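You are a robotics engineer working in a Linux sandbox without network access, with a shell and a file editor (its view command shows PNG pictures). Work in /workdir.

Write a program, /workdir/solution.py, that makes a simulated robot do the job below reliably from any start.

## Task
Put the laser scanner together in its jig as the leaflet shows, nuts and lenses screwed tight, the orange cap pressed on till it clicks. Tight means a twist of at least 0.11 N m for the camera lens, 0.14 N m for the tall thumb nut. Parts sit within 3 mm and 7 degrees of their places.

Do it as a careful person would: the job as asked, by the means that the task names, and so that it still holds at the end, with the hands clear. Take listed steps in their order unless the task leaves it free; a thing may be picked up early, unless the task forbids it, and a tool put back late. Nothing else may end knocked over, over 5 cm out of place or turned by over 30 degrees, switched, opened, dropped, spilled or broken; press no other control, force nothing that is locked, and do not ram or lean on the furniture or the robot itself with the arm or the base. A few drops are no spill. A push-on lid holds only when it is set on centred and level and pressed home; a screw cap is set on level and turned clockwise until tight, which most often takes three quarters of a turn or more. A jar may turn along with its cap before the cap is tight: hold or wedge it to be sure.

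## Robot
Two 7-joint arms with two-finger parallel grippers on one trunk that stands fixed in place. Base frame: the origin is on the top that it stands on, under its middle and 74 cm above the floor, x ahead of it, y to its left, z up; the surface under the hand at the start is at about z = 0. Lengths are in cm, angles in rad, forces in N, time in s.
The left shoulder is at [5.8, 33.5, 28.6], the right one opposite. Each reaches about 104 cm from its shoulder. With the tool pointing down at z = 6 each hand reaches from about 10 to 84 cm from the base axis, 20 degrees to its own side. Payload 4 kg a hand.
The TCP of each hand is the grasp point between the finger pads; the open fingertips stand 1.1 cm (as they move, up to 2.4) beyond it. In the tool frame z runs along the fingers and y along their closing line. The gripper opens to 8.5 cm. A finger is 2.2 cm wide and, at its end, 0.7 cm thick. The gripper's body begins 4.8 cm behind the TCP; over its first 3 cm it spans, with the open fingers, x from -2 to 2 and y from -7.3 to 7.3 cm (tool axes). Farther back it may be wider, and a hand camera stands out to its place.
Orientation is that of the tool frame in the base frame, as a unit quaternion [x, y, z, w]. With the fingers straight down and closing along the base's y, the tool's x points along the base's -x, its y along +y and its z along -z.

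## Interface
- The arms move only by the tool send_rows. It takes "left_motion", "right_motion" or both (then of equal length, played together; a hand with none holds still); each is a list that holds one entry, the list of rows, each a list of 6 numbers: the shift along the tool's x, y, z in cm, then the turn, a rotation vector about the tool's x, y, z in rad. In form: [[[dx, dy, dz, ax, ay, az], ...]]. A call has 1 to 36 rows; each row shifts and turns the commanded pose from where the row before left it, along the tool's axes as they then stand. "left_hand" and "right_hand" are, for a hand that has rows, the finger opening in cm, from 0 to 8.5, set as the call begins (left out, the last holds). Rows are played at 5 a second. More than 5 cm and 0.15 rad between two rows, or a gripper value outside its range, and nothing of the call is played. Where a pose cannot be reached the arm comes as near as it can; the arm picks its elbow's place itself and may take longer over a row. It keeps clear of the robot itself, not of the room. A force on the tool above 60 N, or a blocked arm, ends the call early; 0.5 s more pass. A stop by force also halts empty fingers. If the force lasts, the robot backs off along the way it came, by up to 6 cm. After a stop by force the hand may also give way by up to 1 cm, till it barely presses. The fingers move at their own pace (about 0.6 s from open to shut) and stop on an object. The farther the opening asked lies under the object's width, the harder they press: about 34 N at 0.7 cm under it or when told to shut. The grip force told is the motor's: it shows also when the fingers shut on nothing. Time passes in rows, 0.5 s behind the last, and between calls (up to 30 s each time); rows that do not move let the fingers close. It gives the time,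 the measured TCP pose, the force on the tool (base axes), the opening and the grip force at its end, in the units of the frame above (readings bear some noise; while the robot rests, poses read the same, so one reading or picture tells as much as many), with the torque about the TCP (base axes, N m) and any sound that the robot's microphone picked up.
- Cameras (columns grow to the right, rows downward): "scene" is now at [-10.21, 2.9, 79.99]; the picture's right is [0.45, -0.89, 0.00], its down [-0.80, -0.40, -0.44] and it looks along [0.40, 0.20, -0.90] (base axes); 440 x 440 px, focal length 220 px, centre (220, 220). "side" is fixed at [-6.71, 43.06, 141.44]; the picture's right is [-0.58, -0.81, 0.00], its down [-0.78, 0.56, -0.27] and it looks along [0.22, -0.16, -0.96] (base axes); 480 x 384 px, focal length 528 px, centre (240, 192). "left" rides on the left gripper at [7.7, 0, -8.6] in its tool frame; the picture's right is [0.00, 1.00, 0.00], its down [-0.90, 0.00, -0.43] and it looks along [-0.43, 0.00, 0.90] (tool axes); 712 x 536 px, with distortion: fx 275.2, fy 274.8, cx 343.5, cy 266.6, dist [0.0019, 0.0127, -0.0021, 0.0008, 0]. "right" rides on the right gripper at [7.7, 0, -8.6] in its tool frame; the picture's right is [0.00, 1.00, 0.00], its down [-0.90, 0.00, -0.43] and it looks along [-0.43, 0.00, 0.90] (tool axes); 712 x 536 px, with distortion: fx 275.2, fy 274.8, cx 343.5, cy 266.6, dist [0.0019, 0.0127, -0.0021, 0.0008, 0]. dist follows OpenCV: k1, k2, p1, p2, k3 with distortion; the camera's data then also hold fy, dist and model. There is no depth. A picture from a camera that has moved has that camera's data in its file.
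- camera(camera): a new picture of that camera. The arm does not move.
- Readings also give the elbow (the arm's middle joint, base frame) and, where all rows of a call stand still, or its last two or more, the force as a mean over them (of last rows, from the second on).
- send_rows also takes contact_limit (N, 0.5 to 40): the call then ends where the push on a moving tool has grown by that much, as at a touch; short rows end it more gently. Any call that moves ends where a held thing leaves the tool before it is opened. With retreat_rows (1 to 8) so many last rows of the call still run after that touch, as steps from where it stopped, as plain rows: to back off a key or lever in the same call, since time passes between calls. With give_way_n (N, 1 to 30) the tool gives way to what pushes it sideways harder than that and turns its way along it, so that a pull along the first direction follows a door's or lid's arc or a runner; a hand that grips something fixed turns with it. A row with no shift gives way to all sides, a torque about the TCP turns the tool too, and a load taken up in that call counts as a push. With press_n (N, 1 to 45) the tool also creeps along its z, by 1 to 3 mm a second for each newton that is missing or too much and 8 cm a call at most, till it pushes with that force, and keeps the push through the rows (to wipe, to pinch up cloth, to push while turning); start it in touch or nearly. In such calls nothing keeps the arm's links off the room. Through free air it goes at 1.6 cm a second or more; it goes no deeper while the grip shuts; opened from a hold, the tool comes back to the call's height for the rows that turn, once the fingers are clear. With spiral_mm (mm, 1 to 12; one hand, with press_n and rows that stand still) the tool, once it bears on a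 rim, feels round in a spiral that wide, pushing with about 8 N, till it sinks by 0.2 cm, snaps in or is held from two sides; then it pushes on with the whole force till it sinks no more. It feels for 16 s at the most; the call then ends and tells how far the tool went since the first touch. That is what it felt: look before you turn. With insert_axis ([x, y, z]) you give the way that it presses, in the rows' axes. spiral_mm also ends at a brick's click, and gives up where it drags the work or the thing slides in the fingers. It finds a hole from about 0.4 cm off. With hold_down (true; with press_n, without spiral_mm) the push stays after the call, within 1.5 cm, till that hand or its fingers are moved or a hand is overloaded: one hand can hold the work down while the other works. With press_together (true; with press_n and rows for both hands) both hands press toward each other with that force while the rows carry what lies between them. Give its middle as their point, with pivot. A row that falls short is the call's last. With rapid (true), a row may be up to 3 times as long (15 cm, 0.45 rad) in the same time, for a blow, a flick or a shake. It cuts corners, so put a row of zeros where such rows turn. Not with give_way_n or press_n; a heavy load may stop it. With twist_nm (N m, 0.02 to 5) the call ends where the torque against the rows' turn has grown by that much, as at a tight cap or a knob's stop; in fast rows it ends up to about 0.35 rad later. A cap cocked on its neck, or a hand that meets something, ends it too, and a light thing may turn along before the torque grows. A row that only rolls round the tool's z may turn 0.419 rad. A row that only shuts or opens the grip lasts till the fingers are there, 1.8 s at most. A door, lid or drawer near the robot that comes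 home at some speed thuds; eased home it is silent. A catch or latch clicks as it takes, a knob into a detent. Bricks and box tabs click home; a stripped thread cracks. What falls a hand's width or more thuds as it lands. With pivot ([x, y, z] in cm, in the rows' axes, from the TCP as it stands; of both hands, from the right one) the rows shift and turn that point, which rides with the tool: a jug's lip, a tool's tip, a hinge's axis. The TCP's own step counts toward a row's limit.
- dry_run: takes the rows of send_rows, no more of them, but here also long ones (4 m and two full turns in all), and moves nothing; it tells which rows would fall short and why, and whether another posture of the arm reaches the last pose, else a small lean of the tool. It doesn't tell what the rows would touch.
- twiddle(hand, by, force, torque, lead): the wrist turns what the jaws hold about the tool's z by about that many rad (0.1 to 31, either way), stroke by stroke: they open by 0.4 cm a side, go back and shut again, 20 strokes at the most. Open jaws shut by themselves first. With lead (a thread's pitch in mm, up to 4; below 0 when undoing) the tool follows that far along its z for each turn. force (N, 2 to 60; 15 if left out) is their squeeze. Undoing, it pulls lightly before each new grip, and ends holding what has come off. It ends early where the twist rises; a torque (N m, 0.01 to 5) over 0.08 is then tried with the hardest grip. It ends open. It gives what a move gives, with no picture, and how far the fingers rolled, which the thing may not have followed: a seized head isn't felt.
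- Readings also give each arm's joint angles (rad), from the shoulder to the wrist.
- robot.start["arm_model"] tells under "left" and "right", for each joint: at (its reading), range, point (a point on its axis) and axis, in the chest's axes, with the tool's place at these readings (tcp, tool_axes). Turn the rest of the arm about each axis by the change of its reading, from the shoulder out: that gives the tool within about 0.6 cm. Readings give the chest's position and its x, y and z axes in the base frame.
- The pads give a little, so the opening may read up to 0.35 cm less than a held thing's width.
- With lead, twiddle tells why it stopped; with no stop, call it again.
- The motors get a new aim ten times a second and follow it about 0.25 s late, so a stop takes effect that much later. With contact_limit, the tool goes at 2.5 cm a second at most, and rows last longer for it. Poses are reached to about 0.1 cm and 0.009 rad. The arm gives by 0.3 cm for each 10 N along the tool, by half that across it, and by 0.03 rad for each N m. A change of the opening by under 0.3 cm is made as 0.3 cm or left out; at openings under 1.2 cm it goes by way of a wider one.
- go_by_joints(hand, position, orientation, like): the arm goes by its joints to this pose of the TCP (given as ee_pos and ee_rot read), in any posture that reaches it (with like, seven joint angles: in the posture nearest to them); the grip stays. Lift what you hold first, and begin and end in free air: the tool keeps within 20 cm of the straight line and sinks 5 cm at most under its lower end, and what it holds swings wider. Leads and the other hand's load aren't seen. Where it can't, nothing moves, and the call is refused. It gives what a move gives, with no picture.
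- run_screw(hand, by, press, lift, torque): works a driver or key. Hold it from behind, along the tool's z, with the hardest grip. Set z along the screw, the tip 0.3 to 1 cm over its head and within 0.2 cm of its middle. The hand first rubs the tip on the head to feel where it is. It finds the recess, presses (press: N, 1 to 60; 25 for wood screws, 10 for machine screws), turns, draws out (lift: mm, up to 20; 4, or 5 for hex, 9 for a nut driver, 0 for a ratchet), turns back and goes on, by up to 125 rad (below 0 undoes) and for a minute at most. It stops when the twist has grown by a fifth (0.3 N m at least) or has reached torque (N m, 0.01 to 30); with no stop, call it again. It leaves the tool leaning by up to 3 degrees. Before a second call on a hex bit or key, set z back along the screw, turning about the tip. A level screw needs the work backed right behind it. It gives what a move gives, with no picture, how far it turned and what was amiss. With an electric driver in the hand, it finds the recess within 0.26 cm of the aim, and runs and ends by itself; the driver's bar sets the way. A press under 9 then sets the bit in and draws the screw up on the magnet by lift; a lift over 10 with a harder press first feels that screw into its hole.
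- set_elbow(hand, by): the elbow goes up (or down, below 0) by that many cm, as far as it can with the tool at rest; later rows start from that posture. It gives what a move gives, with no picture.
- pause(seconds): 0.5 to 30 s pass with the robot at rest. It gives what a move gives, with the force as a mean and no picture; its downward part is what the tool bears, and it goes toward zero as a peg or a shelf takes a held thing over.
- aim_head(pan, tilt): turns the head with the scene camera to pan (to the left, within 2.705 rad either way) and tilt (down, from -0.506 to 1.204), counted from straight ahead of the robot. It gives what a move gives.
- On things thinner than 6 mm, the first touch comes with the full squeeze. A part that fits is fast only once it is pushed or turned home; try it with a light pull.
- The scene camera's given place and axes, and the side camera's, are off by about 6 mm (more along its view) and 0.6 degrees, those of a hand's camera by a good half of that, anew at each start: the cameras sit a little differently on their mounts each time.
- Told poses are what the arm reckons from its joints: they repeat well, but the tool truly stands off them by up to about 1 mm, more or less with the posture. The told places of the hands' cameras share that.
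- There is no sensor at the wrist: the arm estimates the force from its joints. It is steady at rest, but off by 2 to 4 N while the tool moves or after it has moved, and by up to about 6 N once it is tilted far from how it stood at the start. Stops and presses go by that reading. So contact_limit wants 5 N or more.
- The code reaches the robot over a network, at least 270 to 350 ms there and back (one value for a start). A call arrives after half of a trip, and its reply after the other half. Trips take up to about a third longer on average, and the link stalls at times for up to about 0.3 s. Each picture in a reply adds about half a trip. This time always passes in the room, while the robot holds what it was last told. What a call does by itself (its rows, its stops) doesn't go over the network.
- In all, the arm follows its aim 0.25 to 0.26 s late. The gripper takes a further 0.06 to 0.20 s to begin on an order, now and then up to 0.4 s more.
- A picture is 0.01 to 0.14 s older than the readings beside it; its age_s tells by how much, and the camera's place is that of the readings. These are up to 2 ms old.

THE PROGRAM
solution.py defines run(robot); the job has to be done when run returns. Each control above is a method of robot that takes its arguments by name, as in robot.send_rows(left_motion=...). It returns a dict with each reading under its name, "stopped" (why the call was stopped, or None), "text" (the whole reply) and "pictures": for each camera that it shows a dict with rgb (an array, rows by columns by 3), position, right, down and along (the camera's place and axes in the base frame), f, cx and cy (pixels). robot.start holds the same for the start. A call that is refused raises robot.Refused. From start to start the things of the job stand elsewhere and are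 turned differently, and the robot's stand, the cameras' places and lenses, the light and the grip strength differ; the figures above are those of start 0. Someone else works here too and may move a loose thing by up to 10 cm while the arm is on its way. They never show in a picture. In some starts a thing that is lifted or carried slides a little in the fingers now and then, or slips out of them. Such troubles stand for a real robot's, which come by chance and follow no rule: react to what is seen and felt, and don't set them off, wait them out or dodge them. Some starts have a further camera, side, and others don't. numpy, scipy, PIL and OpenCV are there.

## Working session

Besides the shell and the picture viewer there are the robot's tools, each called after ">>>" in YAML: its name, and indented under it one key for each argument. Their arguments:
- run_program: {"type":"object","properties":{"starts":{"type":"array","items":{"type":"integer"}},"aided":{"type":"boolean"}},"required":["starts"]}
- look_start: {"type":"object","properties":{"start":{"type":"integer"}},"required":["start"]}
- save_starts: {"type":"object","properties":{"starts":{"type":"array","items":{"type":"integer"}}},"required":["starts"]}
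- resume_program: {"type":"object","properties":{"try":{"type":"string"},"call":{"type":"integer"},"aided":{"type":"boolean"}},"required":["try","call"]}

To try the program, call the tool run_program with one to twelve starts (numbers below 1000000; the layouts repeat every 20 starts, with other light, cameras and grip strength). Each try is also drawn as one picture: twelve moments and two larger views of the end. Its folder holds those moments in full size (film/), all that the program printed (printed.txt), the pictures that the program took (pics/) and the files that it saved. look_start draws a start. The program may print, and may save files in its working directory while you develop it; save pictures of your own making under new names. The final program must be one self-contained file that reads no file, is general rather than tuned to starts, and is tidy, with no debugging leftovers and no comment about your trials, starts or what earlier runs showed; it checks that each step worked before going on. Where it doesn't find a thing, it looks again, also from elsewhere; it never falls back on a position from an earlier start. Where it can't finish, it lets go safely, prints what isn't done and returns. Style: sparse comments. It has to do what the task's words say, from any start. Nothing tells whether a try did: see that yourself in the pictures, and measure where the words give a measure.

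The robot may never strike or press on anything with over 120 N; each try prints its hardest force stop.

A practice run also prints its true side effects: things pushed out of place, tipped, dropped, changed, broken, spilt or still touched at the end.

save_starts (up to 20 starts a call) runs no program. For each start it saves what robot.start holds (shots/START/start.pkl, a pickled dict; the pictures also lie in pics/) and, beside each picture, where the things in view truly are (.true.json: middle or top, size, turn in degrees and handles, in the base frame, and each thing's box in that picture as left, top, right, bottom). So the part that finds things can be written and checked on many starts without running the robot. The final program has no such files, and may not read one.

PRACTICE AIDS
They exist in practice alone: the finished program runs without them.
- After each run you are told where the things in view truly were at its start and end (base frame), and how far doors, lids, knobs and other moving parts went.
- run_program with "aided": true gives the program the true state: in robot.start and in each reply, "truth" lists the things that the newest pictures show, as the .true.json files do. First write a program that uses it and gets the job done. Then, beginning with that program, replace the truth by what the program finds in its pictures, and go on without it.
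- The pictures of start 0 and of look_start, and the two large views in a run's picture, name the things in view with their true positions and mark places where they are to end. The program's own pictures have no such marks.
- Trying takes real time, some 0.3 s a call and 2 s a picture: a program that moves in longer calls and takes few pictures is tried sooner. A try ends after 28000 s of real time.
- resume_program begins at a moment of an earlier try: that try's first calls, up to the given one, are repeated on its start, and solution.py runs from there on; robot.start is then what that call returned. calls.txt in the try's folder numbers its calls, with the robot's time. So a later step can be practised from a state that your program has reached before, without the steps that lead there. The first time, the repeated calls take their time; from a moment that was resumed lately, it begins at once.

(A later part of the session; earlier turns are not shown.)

```bash
cd /workdir && cat src/a_geometry.py src/c_shapes.py src/d_parts.py
```

```text
"""Assemble the laser scanner in its jig. Lengths are in cm, poses are 4x4 matrices."""
import contextlib
import copy
import functools
from collections import namedtuple

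import cv2
import numpy as np
from scipy.sparse.csgraph import dijkstra
from scipy.spatial.transform import Rotation

PI = np.pi
UP = np.array([0.0, 0.0, 1.0])
RNG = np.random.default_rng(0)
cv2.setNumThreads(1)


class Defeat(Exception):
    """The job can't be finished."""


class Setback(Defeat):
    """A step did not come off and may be tried afresh."""


class Refusal(Setback):
    """The robot did not take an order."""


class Slip(Setback):
    """What was held has left the fingers."""


# ---------------------------------------------------------------- geometry

def norm(v):
    return np.linalg.norm(v, axis=-1)


def unit(v):
    v = np.asarray(v, float)
    return v / np.maximum(norm(v), 1e-9)[..., None]


def wrap(angle):
    return (angle + PI) % (2 * PI) - PI


def pose(R=None, p=(0, 0, 0)):
    R, p = np.eye(3) if R is None else R, np.asarray(p, float)
    T = np.zeros(np.broadcast_shapes(R.shape[:-2], p.shape[:-1]) + (4, 4))
    T[..., :3, :3], T[..., :3, 3], T[..., 3, 3] = R, p, 1
    return T


def shift(x=0.0, y=0.0, z=0.0):
    return pose(p=np.stack(np.broadcast_arrays(x, y, z), -1))


def turn(axis, angle):
    angle = np.asarray(angle, float)
    i, j = (("xyz".index(axis) + k) % 3 for k in (1, 2))
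    T = np.tile(np.eye(4), angle.shape + (1, 1))
    T[..., i, i] = T[..., j, j] = np.cos(angle)
    T[..., j, i], T[..., i, j] = np.sin(angle), -np.sin(angle)
    return T


def inv(T):
    R = np.swapaxes(T[..., :3, :3], -1, -2)
    return pose(R, -(R @ T[..., :3, 3:])[..., 0])


def apply(T, points):
    return points @ np.swapaxes(T[..., :3, :3], -1, -2) + T[..., None, :3, 3]


def spread(poses, points):
    """A fast and coarse apply() for many poses."""
    T = np.float32(poses)
    moved = (T[:, :3, :3].reshape(-1, 3) @ np.float32(points).T).reshape(len(T), 3, len(points)) + T[:, :3, 3:]
    return np.swapaxes(moved, 1, 2)


def rotation(vector):
    return Rotation.from_rotvec(vector).as_matrix()


def rotvec(R):
    return Rotation.from_matrix(R[..., :3, :3]).as_rotvec()


def nudge(T, step):
    """Shift T by step[:3] and turn it about its own origin by step[3:], in base axes."""
    return pose(rotation(step[..., 3:]) @ T[..., :3, :3], T[..., :3, 3] + step[..., :3])


def raised(T, height):
    return shift(z=height) @ T


def gap(A, B):
    """Distance and angle between two poses."""
    trace = np.sum(A[..., :3, :3] * B[..., :3, :3], (-1, -2))
    return norm(A[..., :3, 3] - B[..., :3, 3]), np.arccos(np.clip((trace - 1) / 2, -1, 1))


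def yaw_of(T):
    return np.arctan2(T[..., 1, 0], T[..., 0, 0])


def tilt_of(T):
    return np.arccos(np.clip(T[..., 2, 2], -1, 1))


def flat(x, y, z, yaw):
    return shift(x, y, z) @ turn("z", yaw)


def line(A, B, step=4.0, angle=0.13):
    """Poses on the straight way from A (left out) to B."""
    way = np.r_[B[:3, 3] - A[:3, 3], rotvec(B @ inv(A))]
    n = int(max(norm(way[:3]) / step, norm(way[3:]) / angle)) + 1
    return nudge(A, np.arange(1, n + 1)[:, None] / n * way)


def grid(*axes):
    return [a.ravel() for a in np.meshgrid(*axes, indexing="ij")]


# ---------------------------------------------------------------- shapes

def box(colour, size_x, size_y, z0, z1, x=0.0, y=0.0, wall=0.0, corner=0.0):
    """An upright prism on a rounded rectangle; with a wall it is a frame or tube."""
    return colour, (x, y, (z0 + z1) / 2, size_x / 2, size_y / 2, (z1 - z0) / 2, corner, wall)


def rod(colour, diameter, z0, z1, x=0.0, y=0.0, wall=0.0):
    return box(colour, diameter, diameter, z0, z1, x, y, wall, diameter / 2)


def spot(colour, diameter, z, x=0.0, y=0.0):
    return rod(colour, diameter, z - 0.01, z + 0.01, x, y)


def outline(hx, hy, corner, spacing):
    """Points, outward normals and lengths along a rounded rectangle."""
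    points, normals, lengths = [], [], []
    for k, (a, b) in enumerate([(hx, hy), (hy, hx)] * 2):
        R = turn("z", k * PI / 2)[:2, :2]
        for size, curved in ((2 * (b - corner), False), (corner * PI / 2, True)):
            if size < 0.01:
                continue
            n = int(size / spacing + 0.37) + 1
            s = (np.arange(n) + 0.5) / n
            out = np.c_[np.cos(s * curved * PI / 2), np.sin(s * curved * PI / 2)]
            at = [a - corner, b - corner] + corner * out if curved else np.c_[a + 0 * s, size * (s - 0.5)]
            points.append(at @ R.T), normals.append(out @ R.T), lengths.append(np.full(n, size / n))
    return np.concatenate(points), np.concatenate(normals), np.concatenate(lengths)


def column(xy, z):
    return np.c_[xy, np.broadcast_to(z, len(xy))]


def sphere(n):
    z = 1 - (2 * np.arange(n) + 1) / n
    angle = np.arange(n) * 2.39996
    return np.c_[np.sqrt(1 - z * z) * np.cos(angle), np.sqrt(1 - z * z) * np.sin(angle), z]


class Shape:
    """A union of prisms, given from its foot up. Its origin is at half its height."""

    def __init__(self, height, prisms, spacing=0.25):
        self.height, self.spacing = height, spacing
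        self.colours = [colour for colour, _ in prisms]
        self.prisms = np.array([numbers for _, numbers in prisms]) - np.eye(8)[2] * height / 2
        self.low = (self.prisms[:, :3] - self.prisms[:, 3:6]).min(0)
        self.high = (self.prisms[:, :3] + self.prisms[:, 3:6]).max(0)
        self.radius = norm(np.maximum(self.high, -self.low))
        self.rims, self.barrels = self._edges()

    def distance(self, points):
        P = self.prisms.astype(np.float32)
        x, y, z = (np.abs(np.float32(points[..., None, k]) - P[:, k]) - P[:, 3 + k] for k in range(3))
        x, y = x + P[:, 6], y + P[:, 6]
        side = np.hypot(np.maximum(x, 0), np.maximum(y, 0)) + np.minimum(np.maximum(x, y), 0) - P[:, 6]
        side = np.where(P[:, 7] > 0, np.abs(side + P[:, 7] / 2) - P[:, 7] / 2, side)
        return (np.hypot(np.maximum(side, 0), np.maximum(z, 0)) + np.minimum(np.maximum(side, z), 0)).min(-1)

    def blocks(self, points, directions):
        """Whether rays from these points run into the shape."""
        along, hit = np.full(points.shape[:-1], 0.06), False
        for k in range(14):
            distance = self.distance(points + along[..., None] * directions)
            hit = hit | (distance < -0.008)
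            along = along + np.maximum(distance + 0.03, 0.04 + 0.025 * k)
        return hit

    def _walls(self, spacing):
        for index, (x, y, z, hx, hy, hz, corner, wall) in enumerate(self.prisms):
            for inset in {0.0, wall}:
                size = hx - inset, hy - inset, max(corner - inset, 0)
                yield index, np.array([x, y]), z, hz, size, -1 if inset else 1, outline(*size, spacing)

    def _edges(self):
        """Points with tangents on the fixed edges, and the round walls whose edges depend on the view."""
        rims, barrels = [], []
        for _, middle, z, hz, (hx, hy, corner), sign, (at, out, _) in self._walls(self.spacing):
            for level in (z + hz, z - hz) if hz > 0.02 else (z,):
                rims.append(np.c_[column(middle + at, level), column(out[:, ::-1] * [-1, 1], 0)])
            n = int(2 * hz / self.spacing + 0.37)
            for level in z + hz * ((2 * np.arange(n) + 1) / max(n, 1) - 1):
                if corner == 0:
                    corners = middle + np.transpose(grid([-hx, hx], [-hy, hy]))
                    rims.append(np.c_[column(corners, level), np.tile(UP, (4, 1))])
                elif corner > hx - 0.01 and sign > 0:
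                    barrels.append([*middle, level, hx])
        rims = np.concatenate(rims)
        return rims[self.distance(rims[:, :3]) > -0.02], np.array(barrels).reshape(-1, 4)

    def edges(self, eye):
        """Edge points and tangents for an eye in the shape's frame, hidden ones included."""
        towards = eye[:2] - self.barrels[:, :2]
        angle = np.arctan2(towards[:, 1], towards[:, 0])
        spread = np.arccos(np.minimum(self.barrels[:, 3] / norm(towards), 1))
        found = [self.rims]
        for a in (angle + spread, angle - spread):
            at = self.barrels[:, :3] + self.barrels[:, 3:] * np.c_[np.cos(a), np.sin(a), 0 * a]
            found.append(np.c_[at, np.tile(UP, (len(a), 1))])
        return np.concatenate(found)

    def surface(self, spacing):
        """Rows of point, normal, area and prism number that cover the outside."""
        rows = []
        for index, middle, z, hz, (hx, hy, corner), sign, (at, out, lengths) in self._walls(spacing):
            n = int(2 * hz / spacing) + 1
            for level in z + hz * ((2 * np.arange(n) + 1) / n - 1) if hz > 0.02 else ():
                rows.append(np.c_[column(middle + at, level), column(sign * out, 0), column(lengths * 2 * hz / n, index)])
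            if sign > 0:
                depth = self.prisms[index, 7] or min(hx, hy)
                n = int(depth / spacing) + 1
                for inset in (np.arange(n) + 0.5) * depth / n:
                    at, out, lengths = outline(hx - inset, hy - inset, max(corner - inset, 0), spacing)
                    for up in (1, -1):
                        rows.append(np.c_[column(middle + at, z + up * hz), column(0 * out, up), column(lengths * depth / n, index)])
        rows = np.concatenate(rows)
        return rows[self.distance(rows[:, :3] + 0.005 * rows[:, 3:6]) > 0]


def fingertip(width):
    """How far the fingertips stand beyond the TCP."""
    return np.interp(width, [0, 1.5, 3, 4.5, 5.85, 7.2, 8.5], [2.4, 2.42, 2.36, 2.19, 1.92, 1.56, 1.09])


def gripper_pieces(width):
    """The gripper as convex slabs in the tool frame: (x from, x to, outline in y and z)."""
    h, t = width / 2, fingertip(width)
    knuckle = np.interp(width, [0, 3, 8.5], [-6.0, -6.6, -8.5])
    finger = [(-1.1, 1.1, [(h, t), (h + 0.72, t), (h + 0.72, t - 3.8), (h, t - 3.8)]),
              (-0.8, 0.8, [(h + 0.7, t - 0.7), (h + 1.35, t - 0.8), (h + 1.45, t - 3.8), (h + 0.7, t - 3.8)]),
              (-1.4, 1.4, [(h + 0.1, t - 3.75), (h + 3.1, t - 3.9), (6.9, knuckle), (3, -9), (1, -6)]),
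              (-1.95, 1.95, [(h + 0.1, t - 4.2), (h + 1.2, t - 3.8), (h + 1.5, t - 4.8), (2, -8), (0.7, -7)])]
    mirrored = [(a, b, [(-y, z) for y, z in corners]) for a, b, corners in finger]
    body = [(-1.95, 1.95, 3.8, -4.7, -10), (-3.8, 3.8, 3.8, -9.4, -20), (-5.6, -3.2, 1.6, -7.8, -11.8),
            (6.4, 9.8, 1.7, -8.0, -11.8), (3.5, 8.1, 4.6, -13.6, -16)]
    return finger + mirrored + [(a, b, [(y, z0), (y, z1), (-y, z1), (-y, z0)]) for a, b, y, z0, z1 in body]




# ---------------------------------------------------------------- the things

BOTH = (1, -1)
PLATE = 1.38
CAMERA_X, STUD_X, CARD_Y, BATTERY_Y = 7.2, 3.1, 1.84, -1.88

# Red and blue less green in percent, the slant of their scatter, its length and width; log brightness, its scatter.
COLOURS = {
    "mat": (-8.9, -2.0, 0.34, 0.8, 0.3, 6.18, 0.2), "dim mat": (-12.5, -2.8, 0.25, 3.0, 0.7, 5.5, 0.45),
    "white": (-0.9, 0.4, 0.11, 0.5, 0.3, 6.47, 0.24),
    "grey": (-1.5, 2.0, 2.81, 0.6, 0.5, 6.28, 0.2), "steel": (-1.8, 1.4, 0.28, 1.6, 0.6, 6.2, 0.33),
    "case": (-2.4, 1.9, 2.73, 0.9, 0.5, 5.93, 0.34), "shade": (-3.9, 3.4, 2.97, 2.6, 1.9, 5.07, 0.51),
    "black": (-2.1, 2.4, 0.15, 2.5, 1.4, 5.3, 0.45), "hole": (-3.4, 1.9, 0.14, 2.6, 2.2, 4.3, 0.42),
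    "navy": (-3.4, 12.3, 1.82, 5.5, 0.8, 5.48, 0.31), "yellow": (6.1, -23.6, 1.76, 6.3, 0.8, 6.21, 0.25),
    "card": (-19.9, -10.6, 0.53, 9.2, 1.4, 5.24, 0.5), "green": (-29.9, -17.4, 0.54, 8.8, 1.2, 5.5, 0.44),
    "teal": (-23.4, 1.4, 3.13, 6.4, 0.7, 5.85, 0.42), "brass": (4.8, -18.2, 1.72, 7.9, 3.5, 5.74, 0.43),
    "orange": (20.3, -12.2, 2.33, 8.0, 1.8, 5.98, 0.3), "violet": (0.0, 29.5, 2.0, 8.5, 2.3, 5.93, 0.2),
    "red": (35.2, -1.1, 3.09, 11.0, 0.9, 5.68, 0.25), "blue": (-9.4, 18.2, 2.13, 6.4, 1.1, 5.99, 0.36)}
# The same on upright faces, which take their light from the mat.
TINTED = {"steel": (-8.1, -0.45, 0.22, 3.2, 0.5, 5.8, 0.2), "black": (-7.3, 3.5, 0.6, 6.7, 1.9, 4.6, 0.36),
          "navy": (-21.0, 6.3, 1.7, 4.0, 3.2, 5.0, 0.25), "violet": (-5.3, 25.0, 2.3, 10.7, 2.9, 5.4, 0.25)}
MAT_RGB = np.array([125, 170, 160])

SHAPES = {
    "jig": Shape(2.4, [
        box("grey", 25, 11, 0, PLATE, corner=0.6), box("yellow", 0.73, 4.6, PLATE, 2.37, 10.49),
        *[box("yellow", 0.73, 1.4, PLATE, 2.37, -10.49, 1.6 * b) for b in BOTH],
        *[box("yellow", 3, 0.75, PLATE, 2.37, 7.5 * a, 3.375 * b) for a in BOTH for b in BOTH]], 0.3),
    "optics board": Shape(2.0, [
        box("white", 24, 26, 0, 0.8, corner=0.6), rod("white", 2.76, 0.8, 2.0, 0, 9, 0.4),
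        *[rod("white", 2.55, 0.8, 1.46, 7.5 * a, -8.5, 0.4) for a in BOTH]], 0.35),
    "casing board": Shape(1.6, [
        box("white", 24, 26, 0, 0.8, corner=0.6), box("white", 8, 2, 0.8, 1.6, -6, -10, 0.4),
        box("white", 8.6, 1.3, 0.8, 1.6, 5.5, -10, 0.4), *[box("white", 0.8, 5.4, 0.8, 1.6, x, 8.4) for x in (-7, 8)]], 0.35),
    "shell": Shape(5.0, [
        box("case", 20, 5.8, 0, 1.33, wall=0.3), box("shade", 19.8, 5.6, 0.03, 0.3), box("brass", 1.4, 1.1, 0.3, 1.0, -10.7),
        rod("shade", 2.4, 0.3, 1.3, wall=0.26), box("green", 8.35, 1.03, 0.3, 1.18, 0, CARD_Y, 0.28),
        box("teal", 7.58, 1.6, 0.3, 1.11, 0, BATTERY_Y, 0.27),
        *[box("shade", 3.72, 3.72, 0.3, 1.25, CAMERA_X * a, 0, 0.3) for a in BOTH],
        *[rod("brass", 1.0, 0.3, 2.88, STUD_X * a) for a in BOTH], *[rod("steel", 0.6, 2.88, 5.0, STUD_X * a) for a in BOTH]]),
    "cover": Shape(2.2, [
        box("case", 20, 5.8, 0, 2.2), spot("hole", 1.25, 2.2),
        *[spot("hole", size, 2.2, x * a) for size, x in ((2.36, CAMERA_X), (0.6, STUD_X)) for a in BOTH]]),
    "card": Shape(2.5, [box("card", 7.6, 0.3, 0, 2.5),
                        *[box("black", size, 0.32, 1.2, 2.05, x) for size, x in ((1.15, -2.2), (1.75, 0), (1.15, 2.2))]], 0.2),
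    "battery": Shape(2.5, [box("teal", 7, 1, 0, 2.5)], 0.2),
    "laser": Shape(4.2, [rod("red", 1.8, 0, 2.55), rod("brass", 1.22, 2.55, 4.2)], 0.17),
    "camera": Shape(4.2, [box("steel", 3, 3, 0, 2.55), rod("black", 2.3, 2.55, 4.2, wall=0.33)], 0.17),
    "nut": Shape(2.3, [rod("steel", 1.3, 0, 1.15), rod("steel", 2.2, 1.15, 2.3), spot("black", 0.6, 0), spot("black", 0.6, 2.3)], 0.15),
    "ring": Shape(0.9, [rod("blue", 4.2, 0, 0.9, wall=0.86)], 0.17),
    "cap": Shape(1.4, [rod("orange", 2.1, 0, 1.4), spot("violet", 1.12, 1.4)], 0.15),
    "lens": Shape(3.3, [rod("steel", 1.5, 0, 0.82), rod("black", 2.8, 0.82, 3.3), spot("navy", 2.05, 3.3)], 0.17),
}

PADS = Shape(0, [box("grey", 0.012, 0.55, -2.58, 0.81, 1.1, 4.675 * b) for b in BOTH], 0.3)
NOTCH = np.array([(-10.49, y, z) for y in (-0.5, -0.25, 0, 0.25, 0.5) for z in (0.7, 1.0)])
HOLDERS = {"card": shift(5.5, -10, 1.25), "battery": shift(-6, -10, 1.25)}
EYES = sphere(120)
FACES = np.array([np.eye(4), turn("x", PI), *[turn("x", PI / 2) @ turn("z", k * PI / 2) for k in range(4)]])


def draw(weights, n):
    """Evenly spread picks in proportion to the weights."""
    total = np.cumsum(weights)
    return np.searchsorted(total, (np.arange(n) + 0.5) / n * total[-1])


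class Kind:
    """A shape with its turns that look alike (spin 0: round) and the odds of resting on each face."""

    def __init__(self, name, spin, faces=(1, 0, 0, 0, 0, 0), leans=0.6):
        self.name, self.spin, self.faces, self.leans = name, spin, np.array(faces) / sum(faces), leans
        self.shape = shape = SHAPES[name]
        self.alikes = turn("z", np.linspace(0, 2 * PI, spin or 1, endpoint=False))
        if name == "battery":
            self.alikes = np.r_[self.alikes, self.alikes @ FACES[1]]
        self.skin = skin = shape.surface(0.15)
        self.hull = skin[draw(skin[:, 6] * (1 + 3 * (skin[:, 5] < 0)), int(100 + 30 * shape.radius)), :3]
        self.paint = colour = np.array([list(COLOURS).index(c) for c in shape.colours])[skin[:, 7].astype(int)]
        area = skin[:, 6] * ((skin[:, 5] > -1) | (self.faces[0] < 1))
        chosen = draw(area / np.sqrt(np.bincount(colour, area)[colour]), 360)
        points, self.colour, normals = skin[chosen, :3], colour[chosen], skin[chosen, 3:6]
        if not leans:
            halo = column(outline(*shape.high[:2] + 0.8, 0, 0.7)[0], shape.low[2])
            points, normals = np.r_[points, halo], np.r_[normals, np.tile(UP, (len(halo), 1))]
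            self.colour = np.r_[self.colour, np.zeros(len(halo), int)]
        self.points = np.float32(points)
        self.weights = np.float32([~shape.blocks(points + 0.02 * normals, eye) * np.maximum(normals @ eye, 0) for eye in EYES])
        self.weights /= self.weights.sum(1)[EYES[:, 2] > 0].mean()

    def gap(self, A, B):
        """Distance and angle between poses, where turns that look alike count for nothing."""
        if not self.spin:
            return gap(A, B)[0], np.arccos(np.clip(np.sum(A[..., :3, 2] * B[..., :3, 2], -1), -1, 1))
        return gap(A, B)[0], np.min([gap(A, B @ S)[1] for S in self.alikes], 0)

    def odds(self, T):
        """A discount on lying upside down, for kinds that hardly ever do."""
        return 0.7 if T[2, 2] < -0.7 and not self.faces[1] and len(self.alikes) <= max(self.spin, 1) else 1.0

    def levelled(self, T):
        """Poses turned the short way onto their nearest face."""
        R = T[:, :3, :3]
        up = R[:, 2]
        face = np.eye(3)[np.abs(up).argmax(1)] * np.sign(up)
        if not self.spin:
            face = np.where(np.abs(up[:, 2:]) > 0.7, UP * np.sign(up), unit(up * [1, 1, 0]))
        axis = np.cross(face, up)
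        return pose(R @ rotation(unit(axis) * np.arcsin(np.minimum(norm(axis), 1))[:, None]), T[:, :3, 3])

    def orientations(self, n):
        lean = RNG.uniform(0, self.leans, n) * (RNG.random(n) < 0.4)
        yaws = turn("z", RNG.uniform(0, 2 * PI, (2, n)))
        return yaws[0] @ turn("x", lean) @ yaws[1] @ FACES[RNG.choice(6, n, p=self.faces)]


TUMBLES = (10, 3, 2, 2, 2, 2)
KINDS = {kind.name: kind for kind in [
    Kind("jig", 1, leans=0), Kind("optics board", 1, leans=0), Kind("casing board", 1, leans=0),
    Kind("shell", 1, leans=0.5), Kind("cover", 2, leans=0.3), Kind("card", 2, (3, 0, 1, 0, 1, 0)),
    Kind("battery", 2, (4, 0, 4, 1, 0, 0)), Kind("laser", 0, TUMBLES), Kind("ring", 0), Kind("cap", 0, TUMBLES),
    Kind("lens", 0, TUMBLES), Kind("camera", 4, TUMBLES), Kind("nut", 0, TUMBLES)]}


class Thing:
    def __init__(self, kind, T, merit=1.0):
        self.kind, self.T, self.merit = kind, T, merit

    @property
    def place(self):
        return self.T[:3, 3]


class Relief:
    """The heights of things over the table."""
    CELL, CORNER, SIZE = 0.2, np.array([-15.0, -90.0]), (520, 1000)

    def __init__(self, things):
        self.heights = np.zeros(self.SIZE, np.float32)
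        for thing in things:
            points = apply(thing.T, thing.kind.skin[:, :3])
            np.maximum.at(self.heights.reshape(-1), self.cells(points), np.float32(points[:, 2]))
        self.grown = {}

    def cells(self, points):
        i, j = (np.clip((points[..., k] - self.CORNER[k]) / self.CELL, 0, self.SIZE[k] - 1).astype(int) for k in (0, 1))
        return i * self.SIZE[1] + j

    def over(self, points, margin):
        """The heights of points over the things, widened by the margin (below 0: narrowed)."""
        if margin not in self.grown:
            disc = cv2.getStructuringElement(cv2.MORPH_ELLIPSE, (2 * round(abs(margin) / self.CELL) + 1,) * 2)
            self.grown[margin] = (cv2.dilate if margin > 0 else cv2.erode)(self.heights, disc)
        return points[..., 2] - self.grown[margin].take(self.cells(points))

    def rested(self, kind, T, margin=-0.4):
        return raised(T, -self.over(spread(T, kind.hull), margin).min(-1))
```

```bash
cd /workdir && cat src/e_vision.py
```

```text
# ---------------------------------------------------------------- pictures

def lookup(image, u, v, mode=cv2.INTER_LINEAR):
    return cv2.remap(image, np.float32(u), np.float32(v), mode)


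def colour_odds():
    """For each colour code, the log likelihood of each colour against that of a pixel at large."""
    a, b, light = grid(*[1.5 * np.sinh((np.arange(56) - 27.5) / 6.2)] * 2, 3.85 + np.arange(32) / 10)

    def likelihood(a0, b0, slant, length, width, level, scatter):
        z = (a - a0 + 1j * (b - b0)) * np.exp(-1j * slant)
        chroma = (1 + ((z.real / length) ** 2 + (z.imag / width) ** 2) / 4) ** -3 / (length * width)
        return chroma * (1 + ((light - level) / scatter) ** 2 / 8) ** -4.5 / scatter

    density = [0.85 * likelihood(*plain) + 0.15 * likelihood(*TINTED.get(name, plain)) for name, plain in COLOURS.items()]
    anything = 0.3 * density[0] + 0.15 * density[1] + 0.35 * density[2] + 0.2 * np.mean(density, 0) + 2e-4
    return np.float32(np.log(np.array(density) / anything))


ODDS = colour_odds()


def colour_codes(rgb):
    """Code the pixels by colour, with the green mat as the measure of light and cast."""
    r, g, b = sample = np.float32(rgb[:rgb.shape[0] * 2 // 3:4, ::4]).reshape(-1, 3).T
    mat = (g > 1.1 * r) & (g < 1.9 * r) & (g > b) & (g > 60) & (g < 250)
    gain = MAT_RGB / np.median(sample[:, mat], 1) if mat.mean() > 0.03 else np.ones(3)
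    r, g, b = np.moveaxis(np.float32(rgb) * np.float32(gain), -1, 0)
    burnt = [(rgb[..., 1] > 251) & pale for pale in (rgb[..., 0] > 225, r > 0.68 * g)]
    total = r + g + b + 45
    i, j = (np.clip(np.arcsinh(np.select(burnt, known, 100 * (c - g) / total) / 1.5) * 6.2 + 28, 0, 55).astype(np.int32)
            for c, *known in zip((r, b), COLOURS["white"], COLOURS["mat"]))
    return (i * 56 + j) * 32 + np.clip(np.log(total) * 10 - 38, 0, 31).astype(np.int32)


class View:
    """A picture without distortion. Its camera is at carrier @ mount; calibration refines mount in place."""

    def __init__(self, picture, mount=None, width=None):
        self.f = np.array([picture["f"], picture.get("fy", picture["f"])])
        self.centre = np.array([picture["cx"], picture["cy"]])
        self.rgb = np.ascontiguousarray(picture["rgb"])
        self.clear = np.ones(self.rgb.shape[:2], np.uint8)
        if picture.get("dist") is not None:
            K = np.r_[np.c_[np.diag(self.f), self.centre], [UP]]
            self.rgb, self.clear = (cv2.undistort(a, K, np.asarray(picture["dist"], float)) for a in (self.rgb, self.clear))
        axes = Rotation.from_matrix(np.transpose([picture[k] for k in ("right", "down", "along")])).as_matrix()
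        self.mount = np.eye(4) if mount is None else mount
        self.carrier = pose(axes, picture["position"]) @ (np.eye(4) if mount is None else inv(MOUNT))
        if width is not None:
            for x0, x1, corners in gripper_pieces(width)[:9]:
                self.hide(apply(self.carrier, np.array([(x, y, z) for x in (x0, x1) for y, z in corners])))
        self.clear = cv2.erode(self.clear, np.ones((9, 9), np.uint8), borderValue=0)
        self.codes = colour_codes(self.rgb)

    def silhouette(self, points):
        """The pixels of the convex body with these corners."""
        seen = apply(inv(self.camera), points)
        before, behind = seen[seen[:, 2] > 1], seen[seen[:, 2] <= 1, None]
        cuts = behind + (before - behind) * (1 - behind[..., 2:]) / (before - behind)[..., 2:]
        mask = np.zeros_like(self.clear)
        if len(before):
            corners = np.int32(np.round(self.pixels(np.r_[before, cuts.reshape(-1, 3)])))
            cv2.fillConvexPoly(mask, cv2.convexHull(corners), 1)
        return mask

    def hide(self, points):
        self.clear[self.silhouette(points) > 0] = 0

    @property
    def camera(self):
        return self.carrier @ self.mount

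    def pixels(self, seen):
        return seen[..., :2] / np.maximum(seen[..., 2:], 0.5) * self.f + self.centre

    def project(self, points):
        return self.pixels(apply(inv(self.camera), points))

    def index(self, uv):
        return tuple(np.moveaxis(np.clip(uv[..., ::-1] + 0.5, 0, np.array(self.clear.shape) - 1).astype(int), -1, 0))

    def shows(self, uv):
        return self.clear[self.index(uv)] > 0

    def rays(self, uv):
        return unit(column((uv - self.centre) / self.f, 1.0)) @ self.camera[:3, :3].T

    def explained(self, things):
        """For each pixel, how well it has a colour that the things put there or close by."""
        rows = [np.zeros((0, 4))]
        for thing in things:
            seen, skin = inv(self.camera) @ thing.T, thing.kind.skin
            if self.shows(self.pixels(apply(seen, thing.kind.hull))).any():
                facing = np.sum((inv(seen)[:3, 3] - skin[:, :3]) * skin[:, 3:6], 1) > 0
                rows.append(np.c_[apply(seen, skin[facing, :3]), thing.kind.paint[facing]])
        rows = np.concatenate(rows)
        rows = rows[np.argsort(-rows[:, 2])]
        i, j = self.index(self.pixels(rows[:, :3]))
        paint = np.zeros(np.array(self.codes.shape) // 3 + 1, np.uint8)
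        paint[i // 3, j // 3] = rows[:, 3]
        odds = np.zeros(self.codes.shape, np.float32)
        for colour in np.unique(paint)[1:]:
            near = cv2.dilate(np.uint8(paint == colour), np.ones((3, 3))).repeat(3, 0).repeat(3, 1)
            where = near[:odds.shape[0], :odds.shape[1]] > 0
            odds[where] = np.maximum(odds[where], ODDS[colour, self.codes[where]] + 1)
        return odds


def colour_at(points, colour, views):
    """The evidence in the views that these points have that colour."""
    odds = ODDS[list(COLOURS).index(colour)]
    return sum(np.tanh(odds[view.codes[view.index(uv)]] / 2) @ view.shows(uv) for view in views for uv in [view.project(points)])


class EdgeMatch:
    """The steps in colour found across the visible edges of a shape in one view."""

    def __init__(self, view, shape, T, reach, others=()):
        self.view, self.shape = view, shape
        seen = inv(view.camera) @ T
        self.eye = inv(seen)[:3, 3]
        edges = shape.edges(self.eye)
        uv = view.pixels(apply(seen, edges[:, :3]))
        tangent = view.pixels(apply(seen, edges[:, :3] + 0.01 * edges[:, 3:])) - uv
        index = np.flatnonzero(view.shows(uv))
        for other, U in [(shape, T), *others]:
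            points = apply(inv(U) @ T, edges[index, :3])
            index = index[~other.blocks(points, unit((inv(U) @ view.camera)[:3, 3] - points))]
        self.index, self.points, self.uv = index, edges[index, :3], uv[index]
        along = unit(tangent[index])
        self.normal = along[:, ::-1] * [-1, 1]
        self.scale = view.f[0] / np.maximum(apply(seen, self.points)[:, 2], 1)
        self.length = np.minimum(norm(tangent[index]) * 100 * shape.spacing / 3, 1)
        self.offsets = self.strengths = np.zeros((len(index), 1))
        if len(index):
            n = int(2 * reach * np.median(self.scale)) + 7
            at = self.uv[:, None] + np.arange(-n, n + 1)[:, None] * 0.5 * self.normal[:, None]
            colours = sum(np.float32(lookup(view.rgb, *np.moveaxis(at + k * along[:, None], -1, 0))) for k in (-1.2, 0, 1.2))
            colours = np.sqrt(colours / 3 + 12)
            step = norm(colours[:, 4:] + colours[:, 3:-1] - colours[:, 1:-3] - colours[:, :-4]) / 2
            a, b, c = step[:, :-2], step[:, 1:-1], step[:, 2:]
            peak = (b >= a) & (b > c) & view.shows(at[:, 3:-3])
            self.offsets = 0.5 * (np.arange(3 - n, n - 2) + peak * 0.5 * (a - c) / np.minimum(a - 2 * b + c, -1e-6))
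            self.strengths = peak * b * b / (b * b + 0.25)

    def moved(self, seen, points=None):
        """How many pixels the edges lie across from where they were matched."""
        uv = self.view.pixels(apply(seen, self.points if points is None else points))
        return np.sum((uv - self.uv) * self.normal, -1)

    def targets(self, now, tolerance):
        """For each edge point the likeliest step, and its weight."""
        sigma = np.maximum(tolerance * self.scale, 0.7)[:, None]
        weights = self.strengths * np.exp(-0.5 * ((self.offsets - now[:, None]) / sigma) ** 2)
        best = np.arange(len(now)), weights.argmax(1)
        return self.offsets[best], weights[best] * self.length


def solve_edges(matches, seen, sigma, spent, reach):
    """The parameters x at which the poses seen(x), one for each match, put the edges on their steps.

    spent + x is held near zero, with the standard deviations sigma.
    """
    x = np.zeros(len(sigma))
    probes = np.r_[[x], 1e-3 * np.eye(len(x))]
    for tolerance in np.geomspace(reach / 1.5, 0.03, 6):
        H, g = np.diag(sigma ** -2.0), -(spent + x) * sigma ** -2.0
        for match, T in zip(matches, seen(x + probes)):
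            now = match.moved(T)
            target, weight = match.targets(now[0], tolerance)
            J = (now[1:] - now[0]) * 1e3
            H, g = H + J * weight @ J.T, g + J * weight @ (target - now[0])
        x = x + np.linalg.solve(H, g)
    return x


# ---------------------------------------------------------------- finding things

class Evidence:
    """How much more each pixel of a view looks like a kind's colours than like what is known to be there."""

    def __init__(self, view, kind, known, allowed):
        self.view, self.kind, self.allowed = view, kind, allowed
        explained = view.explained([thing for thing in known if not thing.kind.name.endswith("board")])
        colours, self.layer = np.unique(kind.colour, return_inverse=True)
        mat = ODDS[:2].max(0)
        odds = [2 * mat if c == 0 else np.maximum(3 * ODDS[c], -2 * np.exp(mat)) if kind.name.endswith("board") else ODDS[c]
                for c in colours]
        self.maps = np.int8([np.tanh((row.take(view.codes) - explained) / 2 + 0.15) * 120 for row in odds]) | 1
        self.maps *= (view.clear > 0) & ((explained == 0) | bool(kind.leans))
        K = np.r_[np.c_[np.diag(view.f), view.centre + 0.5], [UP]]
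        self.matrix = np.float32(K @ inv(view.camera)[:3])

    def score(self, T, every=1, bare=True):
        """For each pose the evidence under its bare points, and the share of it that is in sight."""
        T = np.float32(T)
        eye = (np.float32(self.view.camera[:3, 3]) - T[:, :3, 3])[:, None] @ T[:, :3, :3]
        weights = self.kind.weights[(eye[:, 0] @ np.float32(EYES.T)).argmax(1), ::every]
        x, y, z = np.moveaxis(spread(self.matrix @ T, self.kind.points[::every]), -1, 0)
        _, rows, columns = self.maps.shape
        z = np.maximum(z, 0.01)
        u, v = np.clip(x / z, 0, columns - 1).astype(np.int32), np.clip(y / z, 0, rows - 1).astype(np.int32)
        values = self.maps.take((np.int32(self.layer[::every] * rows) + v) * columns + u) * bare
        return np.array([np.sum(weights * values, 1) * every / 120, np.sum(weights * (values != 0), 1) / (weights.sum(1) + 1e-6)])

    def guesses(self, n, relief):
        """Poses at rest that put some point of the kind on some pixel of that point's colour."""
        kind = self.kind
        likely = np.maximum(self.maps[:, ::2, ::2] / np.float32(120), 0) ** 3
        likely[0] *= kind.colour.min() > 0
        eye, rays = self.view.camera[:3, 3], self.view.rays(2.0 * np.transpose(grid(*map(np.arange, likely.shape[1:])))[:, ::-1])
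        ground = eye + rays * (eye[2] - 2) / np.maximum(-rays[:, 2:], 0.01)
        likely *= self.allowed(ground).reshape(likely.shape[1:])
        likely /= np.sqrt(likely.sum((1, 2), keepdims=True) + 20)
        layer, pixel = np.divmod(draw(likely.ravel() + 1e-9, n), len(rays))
        T, rays = kind.orientations(n), rays[pixel]
        odds = kind.weights[((-rays[:, None] @ T[:, :3, :3])[:, 0] @ EYES.T).argmax(1)] + 1e-6
        point = kind.points[(odds * (self.layer == layer[:, None]) * RNG.random(odds.shape)).argmax(1)]
        offset = (T[:, :3, :3] @ point[..., None])[..., 0]
        T[:, 2, 3] = kind.shape.height / 2 + 0.4
        for _ in range(2):
            reach = (T[:, 2, 3] + offset[:, 2] - eye[2]) / np.minimum(rays[:, 2], -0.1)
            T[:, :2, 3] = (eye + reach[:, None] * rays - offset)[:, :2]
            T = relief.rested(kind, T)
        return T


def distinct(kind, T, scores, places, turns):
    """The best poses at so many places, with up to so many different turns at each."""
    kept, order = [], np.argsort(-scores)
    while len(order) and places:
        here = norm(T[order, :3, 3] - T[order[0], :3, 3]) < 1.2 + kind.shape.radius / 3
        local, order, places = order[here], order[~here], places - 1
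        for _ in range(turns):
            if len(local):
                kept.append(local[0])
                local = local[kind.gap(T[local], T[local[0]])[1] > 0.4]
    return T[kept]


FREE, LEVEL = np.array([0.4, 0.4, 0.4, 0.3, 0.3, 0.3]), np.array([0.5, 0.5, 0.005, 1e-4, 1e-4, 0.3])


def refine(things, views, others=(), sigma=FREE, reaches=(0.35, 0.18, 0.08), axes=np.eye(3)):
    """Fit things as one body to the edges in the views, with sigma along the axes.

    Returns the motion that does it, and the lengths of their edges borne out and in sight.
    """
    frame, motion, spent, pairs = pose(axes, things[0].place), np.eye(4), np.zeros(6), []
    for thing in things:
        hull = apply(thing.T, thing.kind.hull)
        near = [other for other in [*things, *others] if other is not thing
                and other.kind.shape.distance(apply(inv(other.T), hull[::4])).min() < 3]
        pairs += [(view, thing, near) for view in views if view.shows(view.project(hull)).any()]

    def after(step):
        return frame @ nudge(np.eye(4), spent + step) @ inv(frame)

    for reach in reaches:
        matches = [EdgeMatch(view, thing.kind.shape, motion @ thing.T, reach,
                             [(other.kind.shape, motion @ other.T if other in things else other.T) for other in near])
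                   for view, thing, near in pairs]
        bodies = [(inv(view.camera), thing.T) for view, thing, _ in pairs]
        step = solve_edges(matches, lambda x: [A @ M @ T for M in [after(x)] for A, T in bodies], sigma, spent, reach)
        motion, spent = after(step), spent + step
    support = [(match.targets(match.moved(A @ motion @ T), 0.03)[1].sum(), match.length.sum())
               for match, (A, T) in zip(matches, bodies)]
    return motion, np.sum(support + [(0, 5)], 0)


def pad_offset(view):
    """The shift of the camera that puts the light sides of the open pads where the picture has them."""
    shifts = np.transpose(grid(np.arange(-1, 1, 0.06), np.arange(-1, 1, 0.06), np.arange(-1.3, 1.3, 0.1)))
    y, z = grid(np.ravel([[4.33 * b, 4.47 * b, 4.88 * b, 5.02 * b] for b in BOTH]), [-2.7, -2.46, -1.6, -0.8, 0])
    uv = view.pixels(apply(inv(view.mount), np.c_[1.1 + 0 * y, y, z] - shifts[:, None]))
    light = np.log(9 + lookup(np.float32(view.rgb[..., 1]), uv[..., 0], uv[..., 1])).reshape(-1, 2, 4, 5)
    inside = light[:, :, 1:3, 1:]
    steps = [inside[:, :, 0] - light[:, :, 0, 1:], inside[:, :, 1] - light[:, :, 3, 1:], inside[..., 0] - light[:, :, 1:3, 0]]
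    return shifts[sum(np.minimum(step.mean(-1), 0.5 + step.mean(-1) / 5).min(1) for step in steps).argmax()]


def calibrate(jig, views, mounts):
    """Fit the jig and the hand cameras' mounts together, to the jig's edges and those of the open pads."""
    sigma = np.array([0.5, 0.5, 0.05] + [0.3, 0.3, 0.4, 0.006, 0.006, 0.006] * len(mounts))
    columns, spent = {id(mount): slice(3 + 6 * i, 9 + 6 * i) for i, mount in enumerate(mounts)}, 0 * sigma
    for mount in mounts:
        offsets = [pad_offset(view) for view in views if view.mount is mount][:3]
        spent[columns[id(mount)]][:3] = offset = np.median(offsets or [np.zeros(3)], 0)
        mount[:3, 3] += offset
    unmasked = list(map(copy.copy, views))
    for view in unmasked:
        view.clear = np.ones_like(view.clear)

    def seen(x):
        T = jig.T @ flat(x[:, 0], x[:, 1], 0, x[:, 2])
        tools = [inv(nudge(view.mount, x[:, columns[id(view.mount)]])) for view in views]
        return [tool @ inv(view.carrier) @ T for tool, view in zip(tools, views)] + tools

    for reach in (0.8, 0.5, 0.3, 0.12, 0.08):
        matches = [EdgeMatch(view, jig.kind.shape, jig.T, reach) for view in views]
        matches += [EdgeMatch(view, PADS, view.carrier, 0.03) for view in unmasked]
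        step = solve_edges(matches, seen, sigma, spent, reach)
        jig.T, spent = jig.T @ flat(step[0], step[1], 0, step[2]), spent + step
        for mount in mounts:
            mount[:] = nudge(mount, step[columns[id(mount)]])


class Judge:
    """Rates poses of a kind by the colours and edges in some views.

    A loose thing has to rest on what is known, and to account for the pixels better than that does.
    """

    def __init__(self, kind, views, known, allowed=lambda places: places[:, 2] < np.inf, loose=True):
        self.kind, self.views, self.known, self.allowed = kind, views, known, allowed
        self.relief = Relief(known if kind.leans and loose else [])
        self.evidence = [Evidence(view, kind, known if loose else [], allowed) for view in views]
        self.leeway = 1.6 * (kind.leans and not any("board" in thing.kind.name for thing in known)) if loose else np.inf

    def score(self, T, every=1):
        bare = self.relief.over(spread(T, self.kind.points[::every]), 0.2) > -0.1
        total, sight = sum(evidence.score(T, every, bare) for evidence in self.evidence)
        hull = spread(T, self.kind.hull)
        amiss = np.maximum(-self.relief.over(hull, -0.4).min(-1), self.relief.over(hull, 0.2).min(-1) - self.leeway)
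        return total / (sight + 1) - 0.4 * np.maximum(amiss - 0.2, 0) - 10 * ~self.allowed(T[:, :3, 3])

    def fit(self, T, *how):
        """The thing at the best pose near T, with its merit."""
        motion, (borne, length) = refine([Thing(self.kind, T)], self.views, self.known, *how)
        T = motion @ T
        colour = max(self.score(T[None])[0], 0)
        return Thing(self.kind, T, colour ** 0.4 * borne / length * (length / 100) ** 0.15 * self.kind.odds(T))


def climb(judge, T, reaches, places, turns):
    """Shake poses about, keeping those whose colours fit best."""
    kind, scores = judge.kind, judge.score(T, 4)
    levers = np.array([norm(np.delete(kind.hull, k, 1)).max() for k in range(3)])
    for stage, reach in enumerate(reaches):
        T = distinct(kind, T, scores, places * max(4 - stage // 2, 1), turns + 3)
        steps = RNG.normal(size=(min(1800 // len(T), 50), len(T), 6)) * reach * np.r_[1, 1, 0.4, 1 / levers]
        steps *= (RNG.random(steps.shape) < 0.6) * [1, 1, 1, kind.leans > 0, kind.leans > 0, 1]
        steps[0] = 0
        steps[..., 3:] = (T[:, :3, :3] @ steps[..., 3:, None])[..., 0]
        tries = nudge(np.tile(T, (len(steps), 1, 1)), steps.reshape(-1, 6))
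        tries[len(T)::5] = judge.relief.rested(kind, kind.levelled(tries[len(T)::5]))
        scores = judge.score(tries, 3 if reach > 0.16 else 1).reshape(len(steps), -1)
        T, scores = tries[scores.argmax(0) * len(T) + np.arange(len(T))], scores.max(0)
    good = scores > 0.2 * max(scores.max(), 0)
    return list(distinct(kind, T[good], scores[good], places, turns))


def settle(judge, start):
    """Fits near a pose: a free one, and one that rests on a face."""
    kind, found = judge.kind, []
    if kind.leans:
        found.append(judge.fit(start))
        start = found[0].T
        if np.ptp(judge.relief.over(apply(start, kind.hull) * [1, 1, 0], 0.2)) < 0.1 and not judge.leeway:
            found[0].merit *= 0.85
    level = min((judge.relief.rested(kind, kind.levelled(start[None]), margin)[0] for margin in (-0.4, 0)),
                key=lambda T: gap(T, start)[0])
    if gap(level, start)[1] < 0.4 and not judge.leeway:
        found.append(judge.fit(level, LEVEL, (0.35, 0.18, 0.08) if kind.leans else (1.2, 0.5, 0.15)))
        found[-1].merit *= 1.08
    return found


def search(kind, views, known, allowed, places, turns, hints=()):
    """Look for a kind by its colours, then by its edges. Returns candidates with their merits."""
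    judge = Judge(kind, views, known, allowed)
    T = np.concatenate([e.guesses((2000 + 1000 * places) // len(views), judge.relief) for e in judge.evidence])
    starts = climb(judge, T, np.geomspace(0.3 + kind.shape.radius / 6, 0.08, 12), places, turns)
    if not kind.leans:
        starts = [T @ turn("z", k * PI / 2) for T in starts for k in range(4)]
    if kind.spin == 4:
        starts += [T @ turn("z", PI / 4) for T in starts[::turns]]
    found = [thing for T in starts + [T for T in hints if allowed(T[None, :3, 3])[0]] for thing in settle(judge, T)]
    for _ in range(2) if found and kind.leans and kind.shape.radius > 5 else ():
        best = max(found, key=lambda thing: thing.merit).T
        for T in climb(judge, best @ turn("z", [0, PI]), np.geomspace(0.7, 0.08, 8), 1, 2):
            found += settle(judge, T)
    if found and kind.faces[1]:
        best = max(found, key=lambda thing: thing.merit)
        for T in judge.relief.rested(kind, shift(*best.place) @ np.r_[turn("z", np.arange(10) * PI / 5) @ FACES[2], FACES[:2]]):
            found.append(judge.fit(judge.fit(T, LEVEL, (0.7, 0.35)).T, LEVEL))
    return found


def overlap(a, b):
    return min(p.kind.shape.distance(apply(inv(p.T) @ q.T, 0.9 * q.kind.hull)).min() for p, q in ((a, b), (b, a))) < -0.1


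def find(names, views, known, allowed, hints=(), least=0.2):
    """Find the named things, letting them vie for the places."""
    hints = [*hints, *[Thing(KINDS[name], board.T @ T) for board in known if board.kind.name == "casing board"
                       for name, T in HOLDERS.items()]]
    candidates = []
    for kind in map(KINDS.get, dict.fromkeys(names)):
        starts = [hint.T for hint in hints if hint.kind is kind]
        candidates += search(kind, views, known, allowed, names.count(kind.name) + 3, 4 if kind.leans else 1, starts)
    found, names = [], list(names)
    for thing in sorted(candidates, key=lambda thing: -thing.merit):
        if thing.merit > least and thing.kind.name in names and not any(
                overlap(thing, other) or norm(thing.place - other.place) < 1.8 for other in found):
            found.append(thing)
            names.remove(thing.kind.name)
    return found
```

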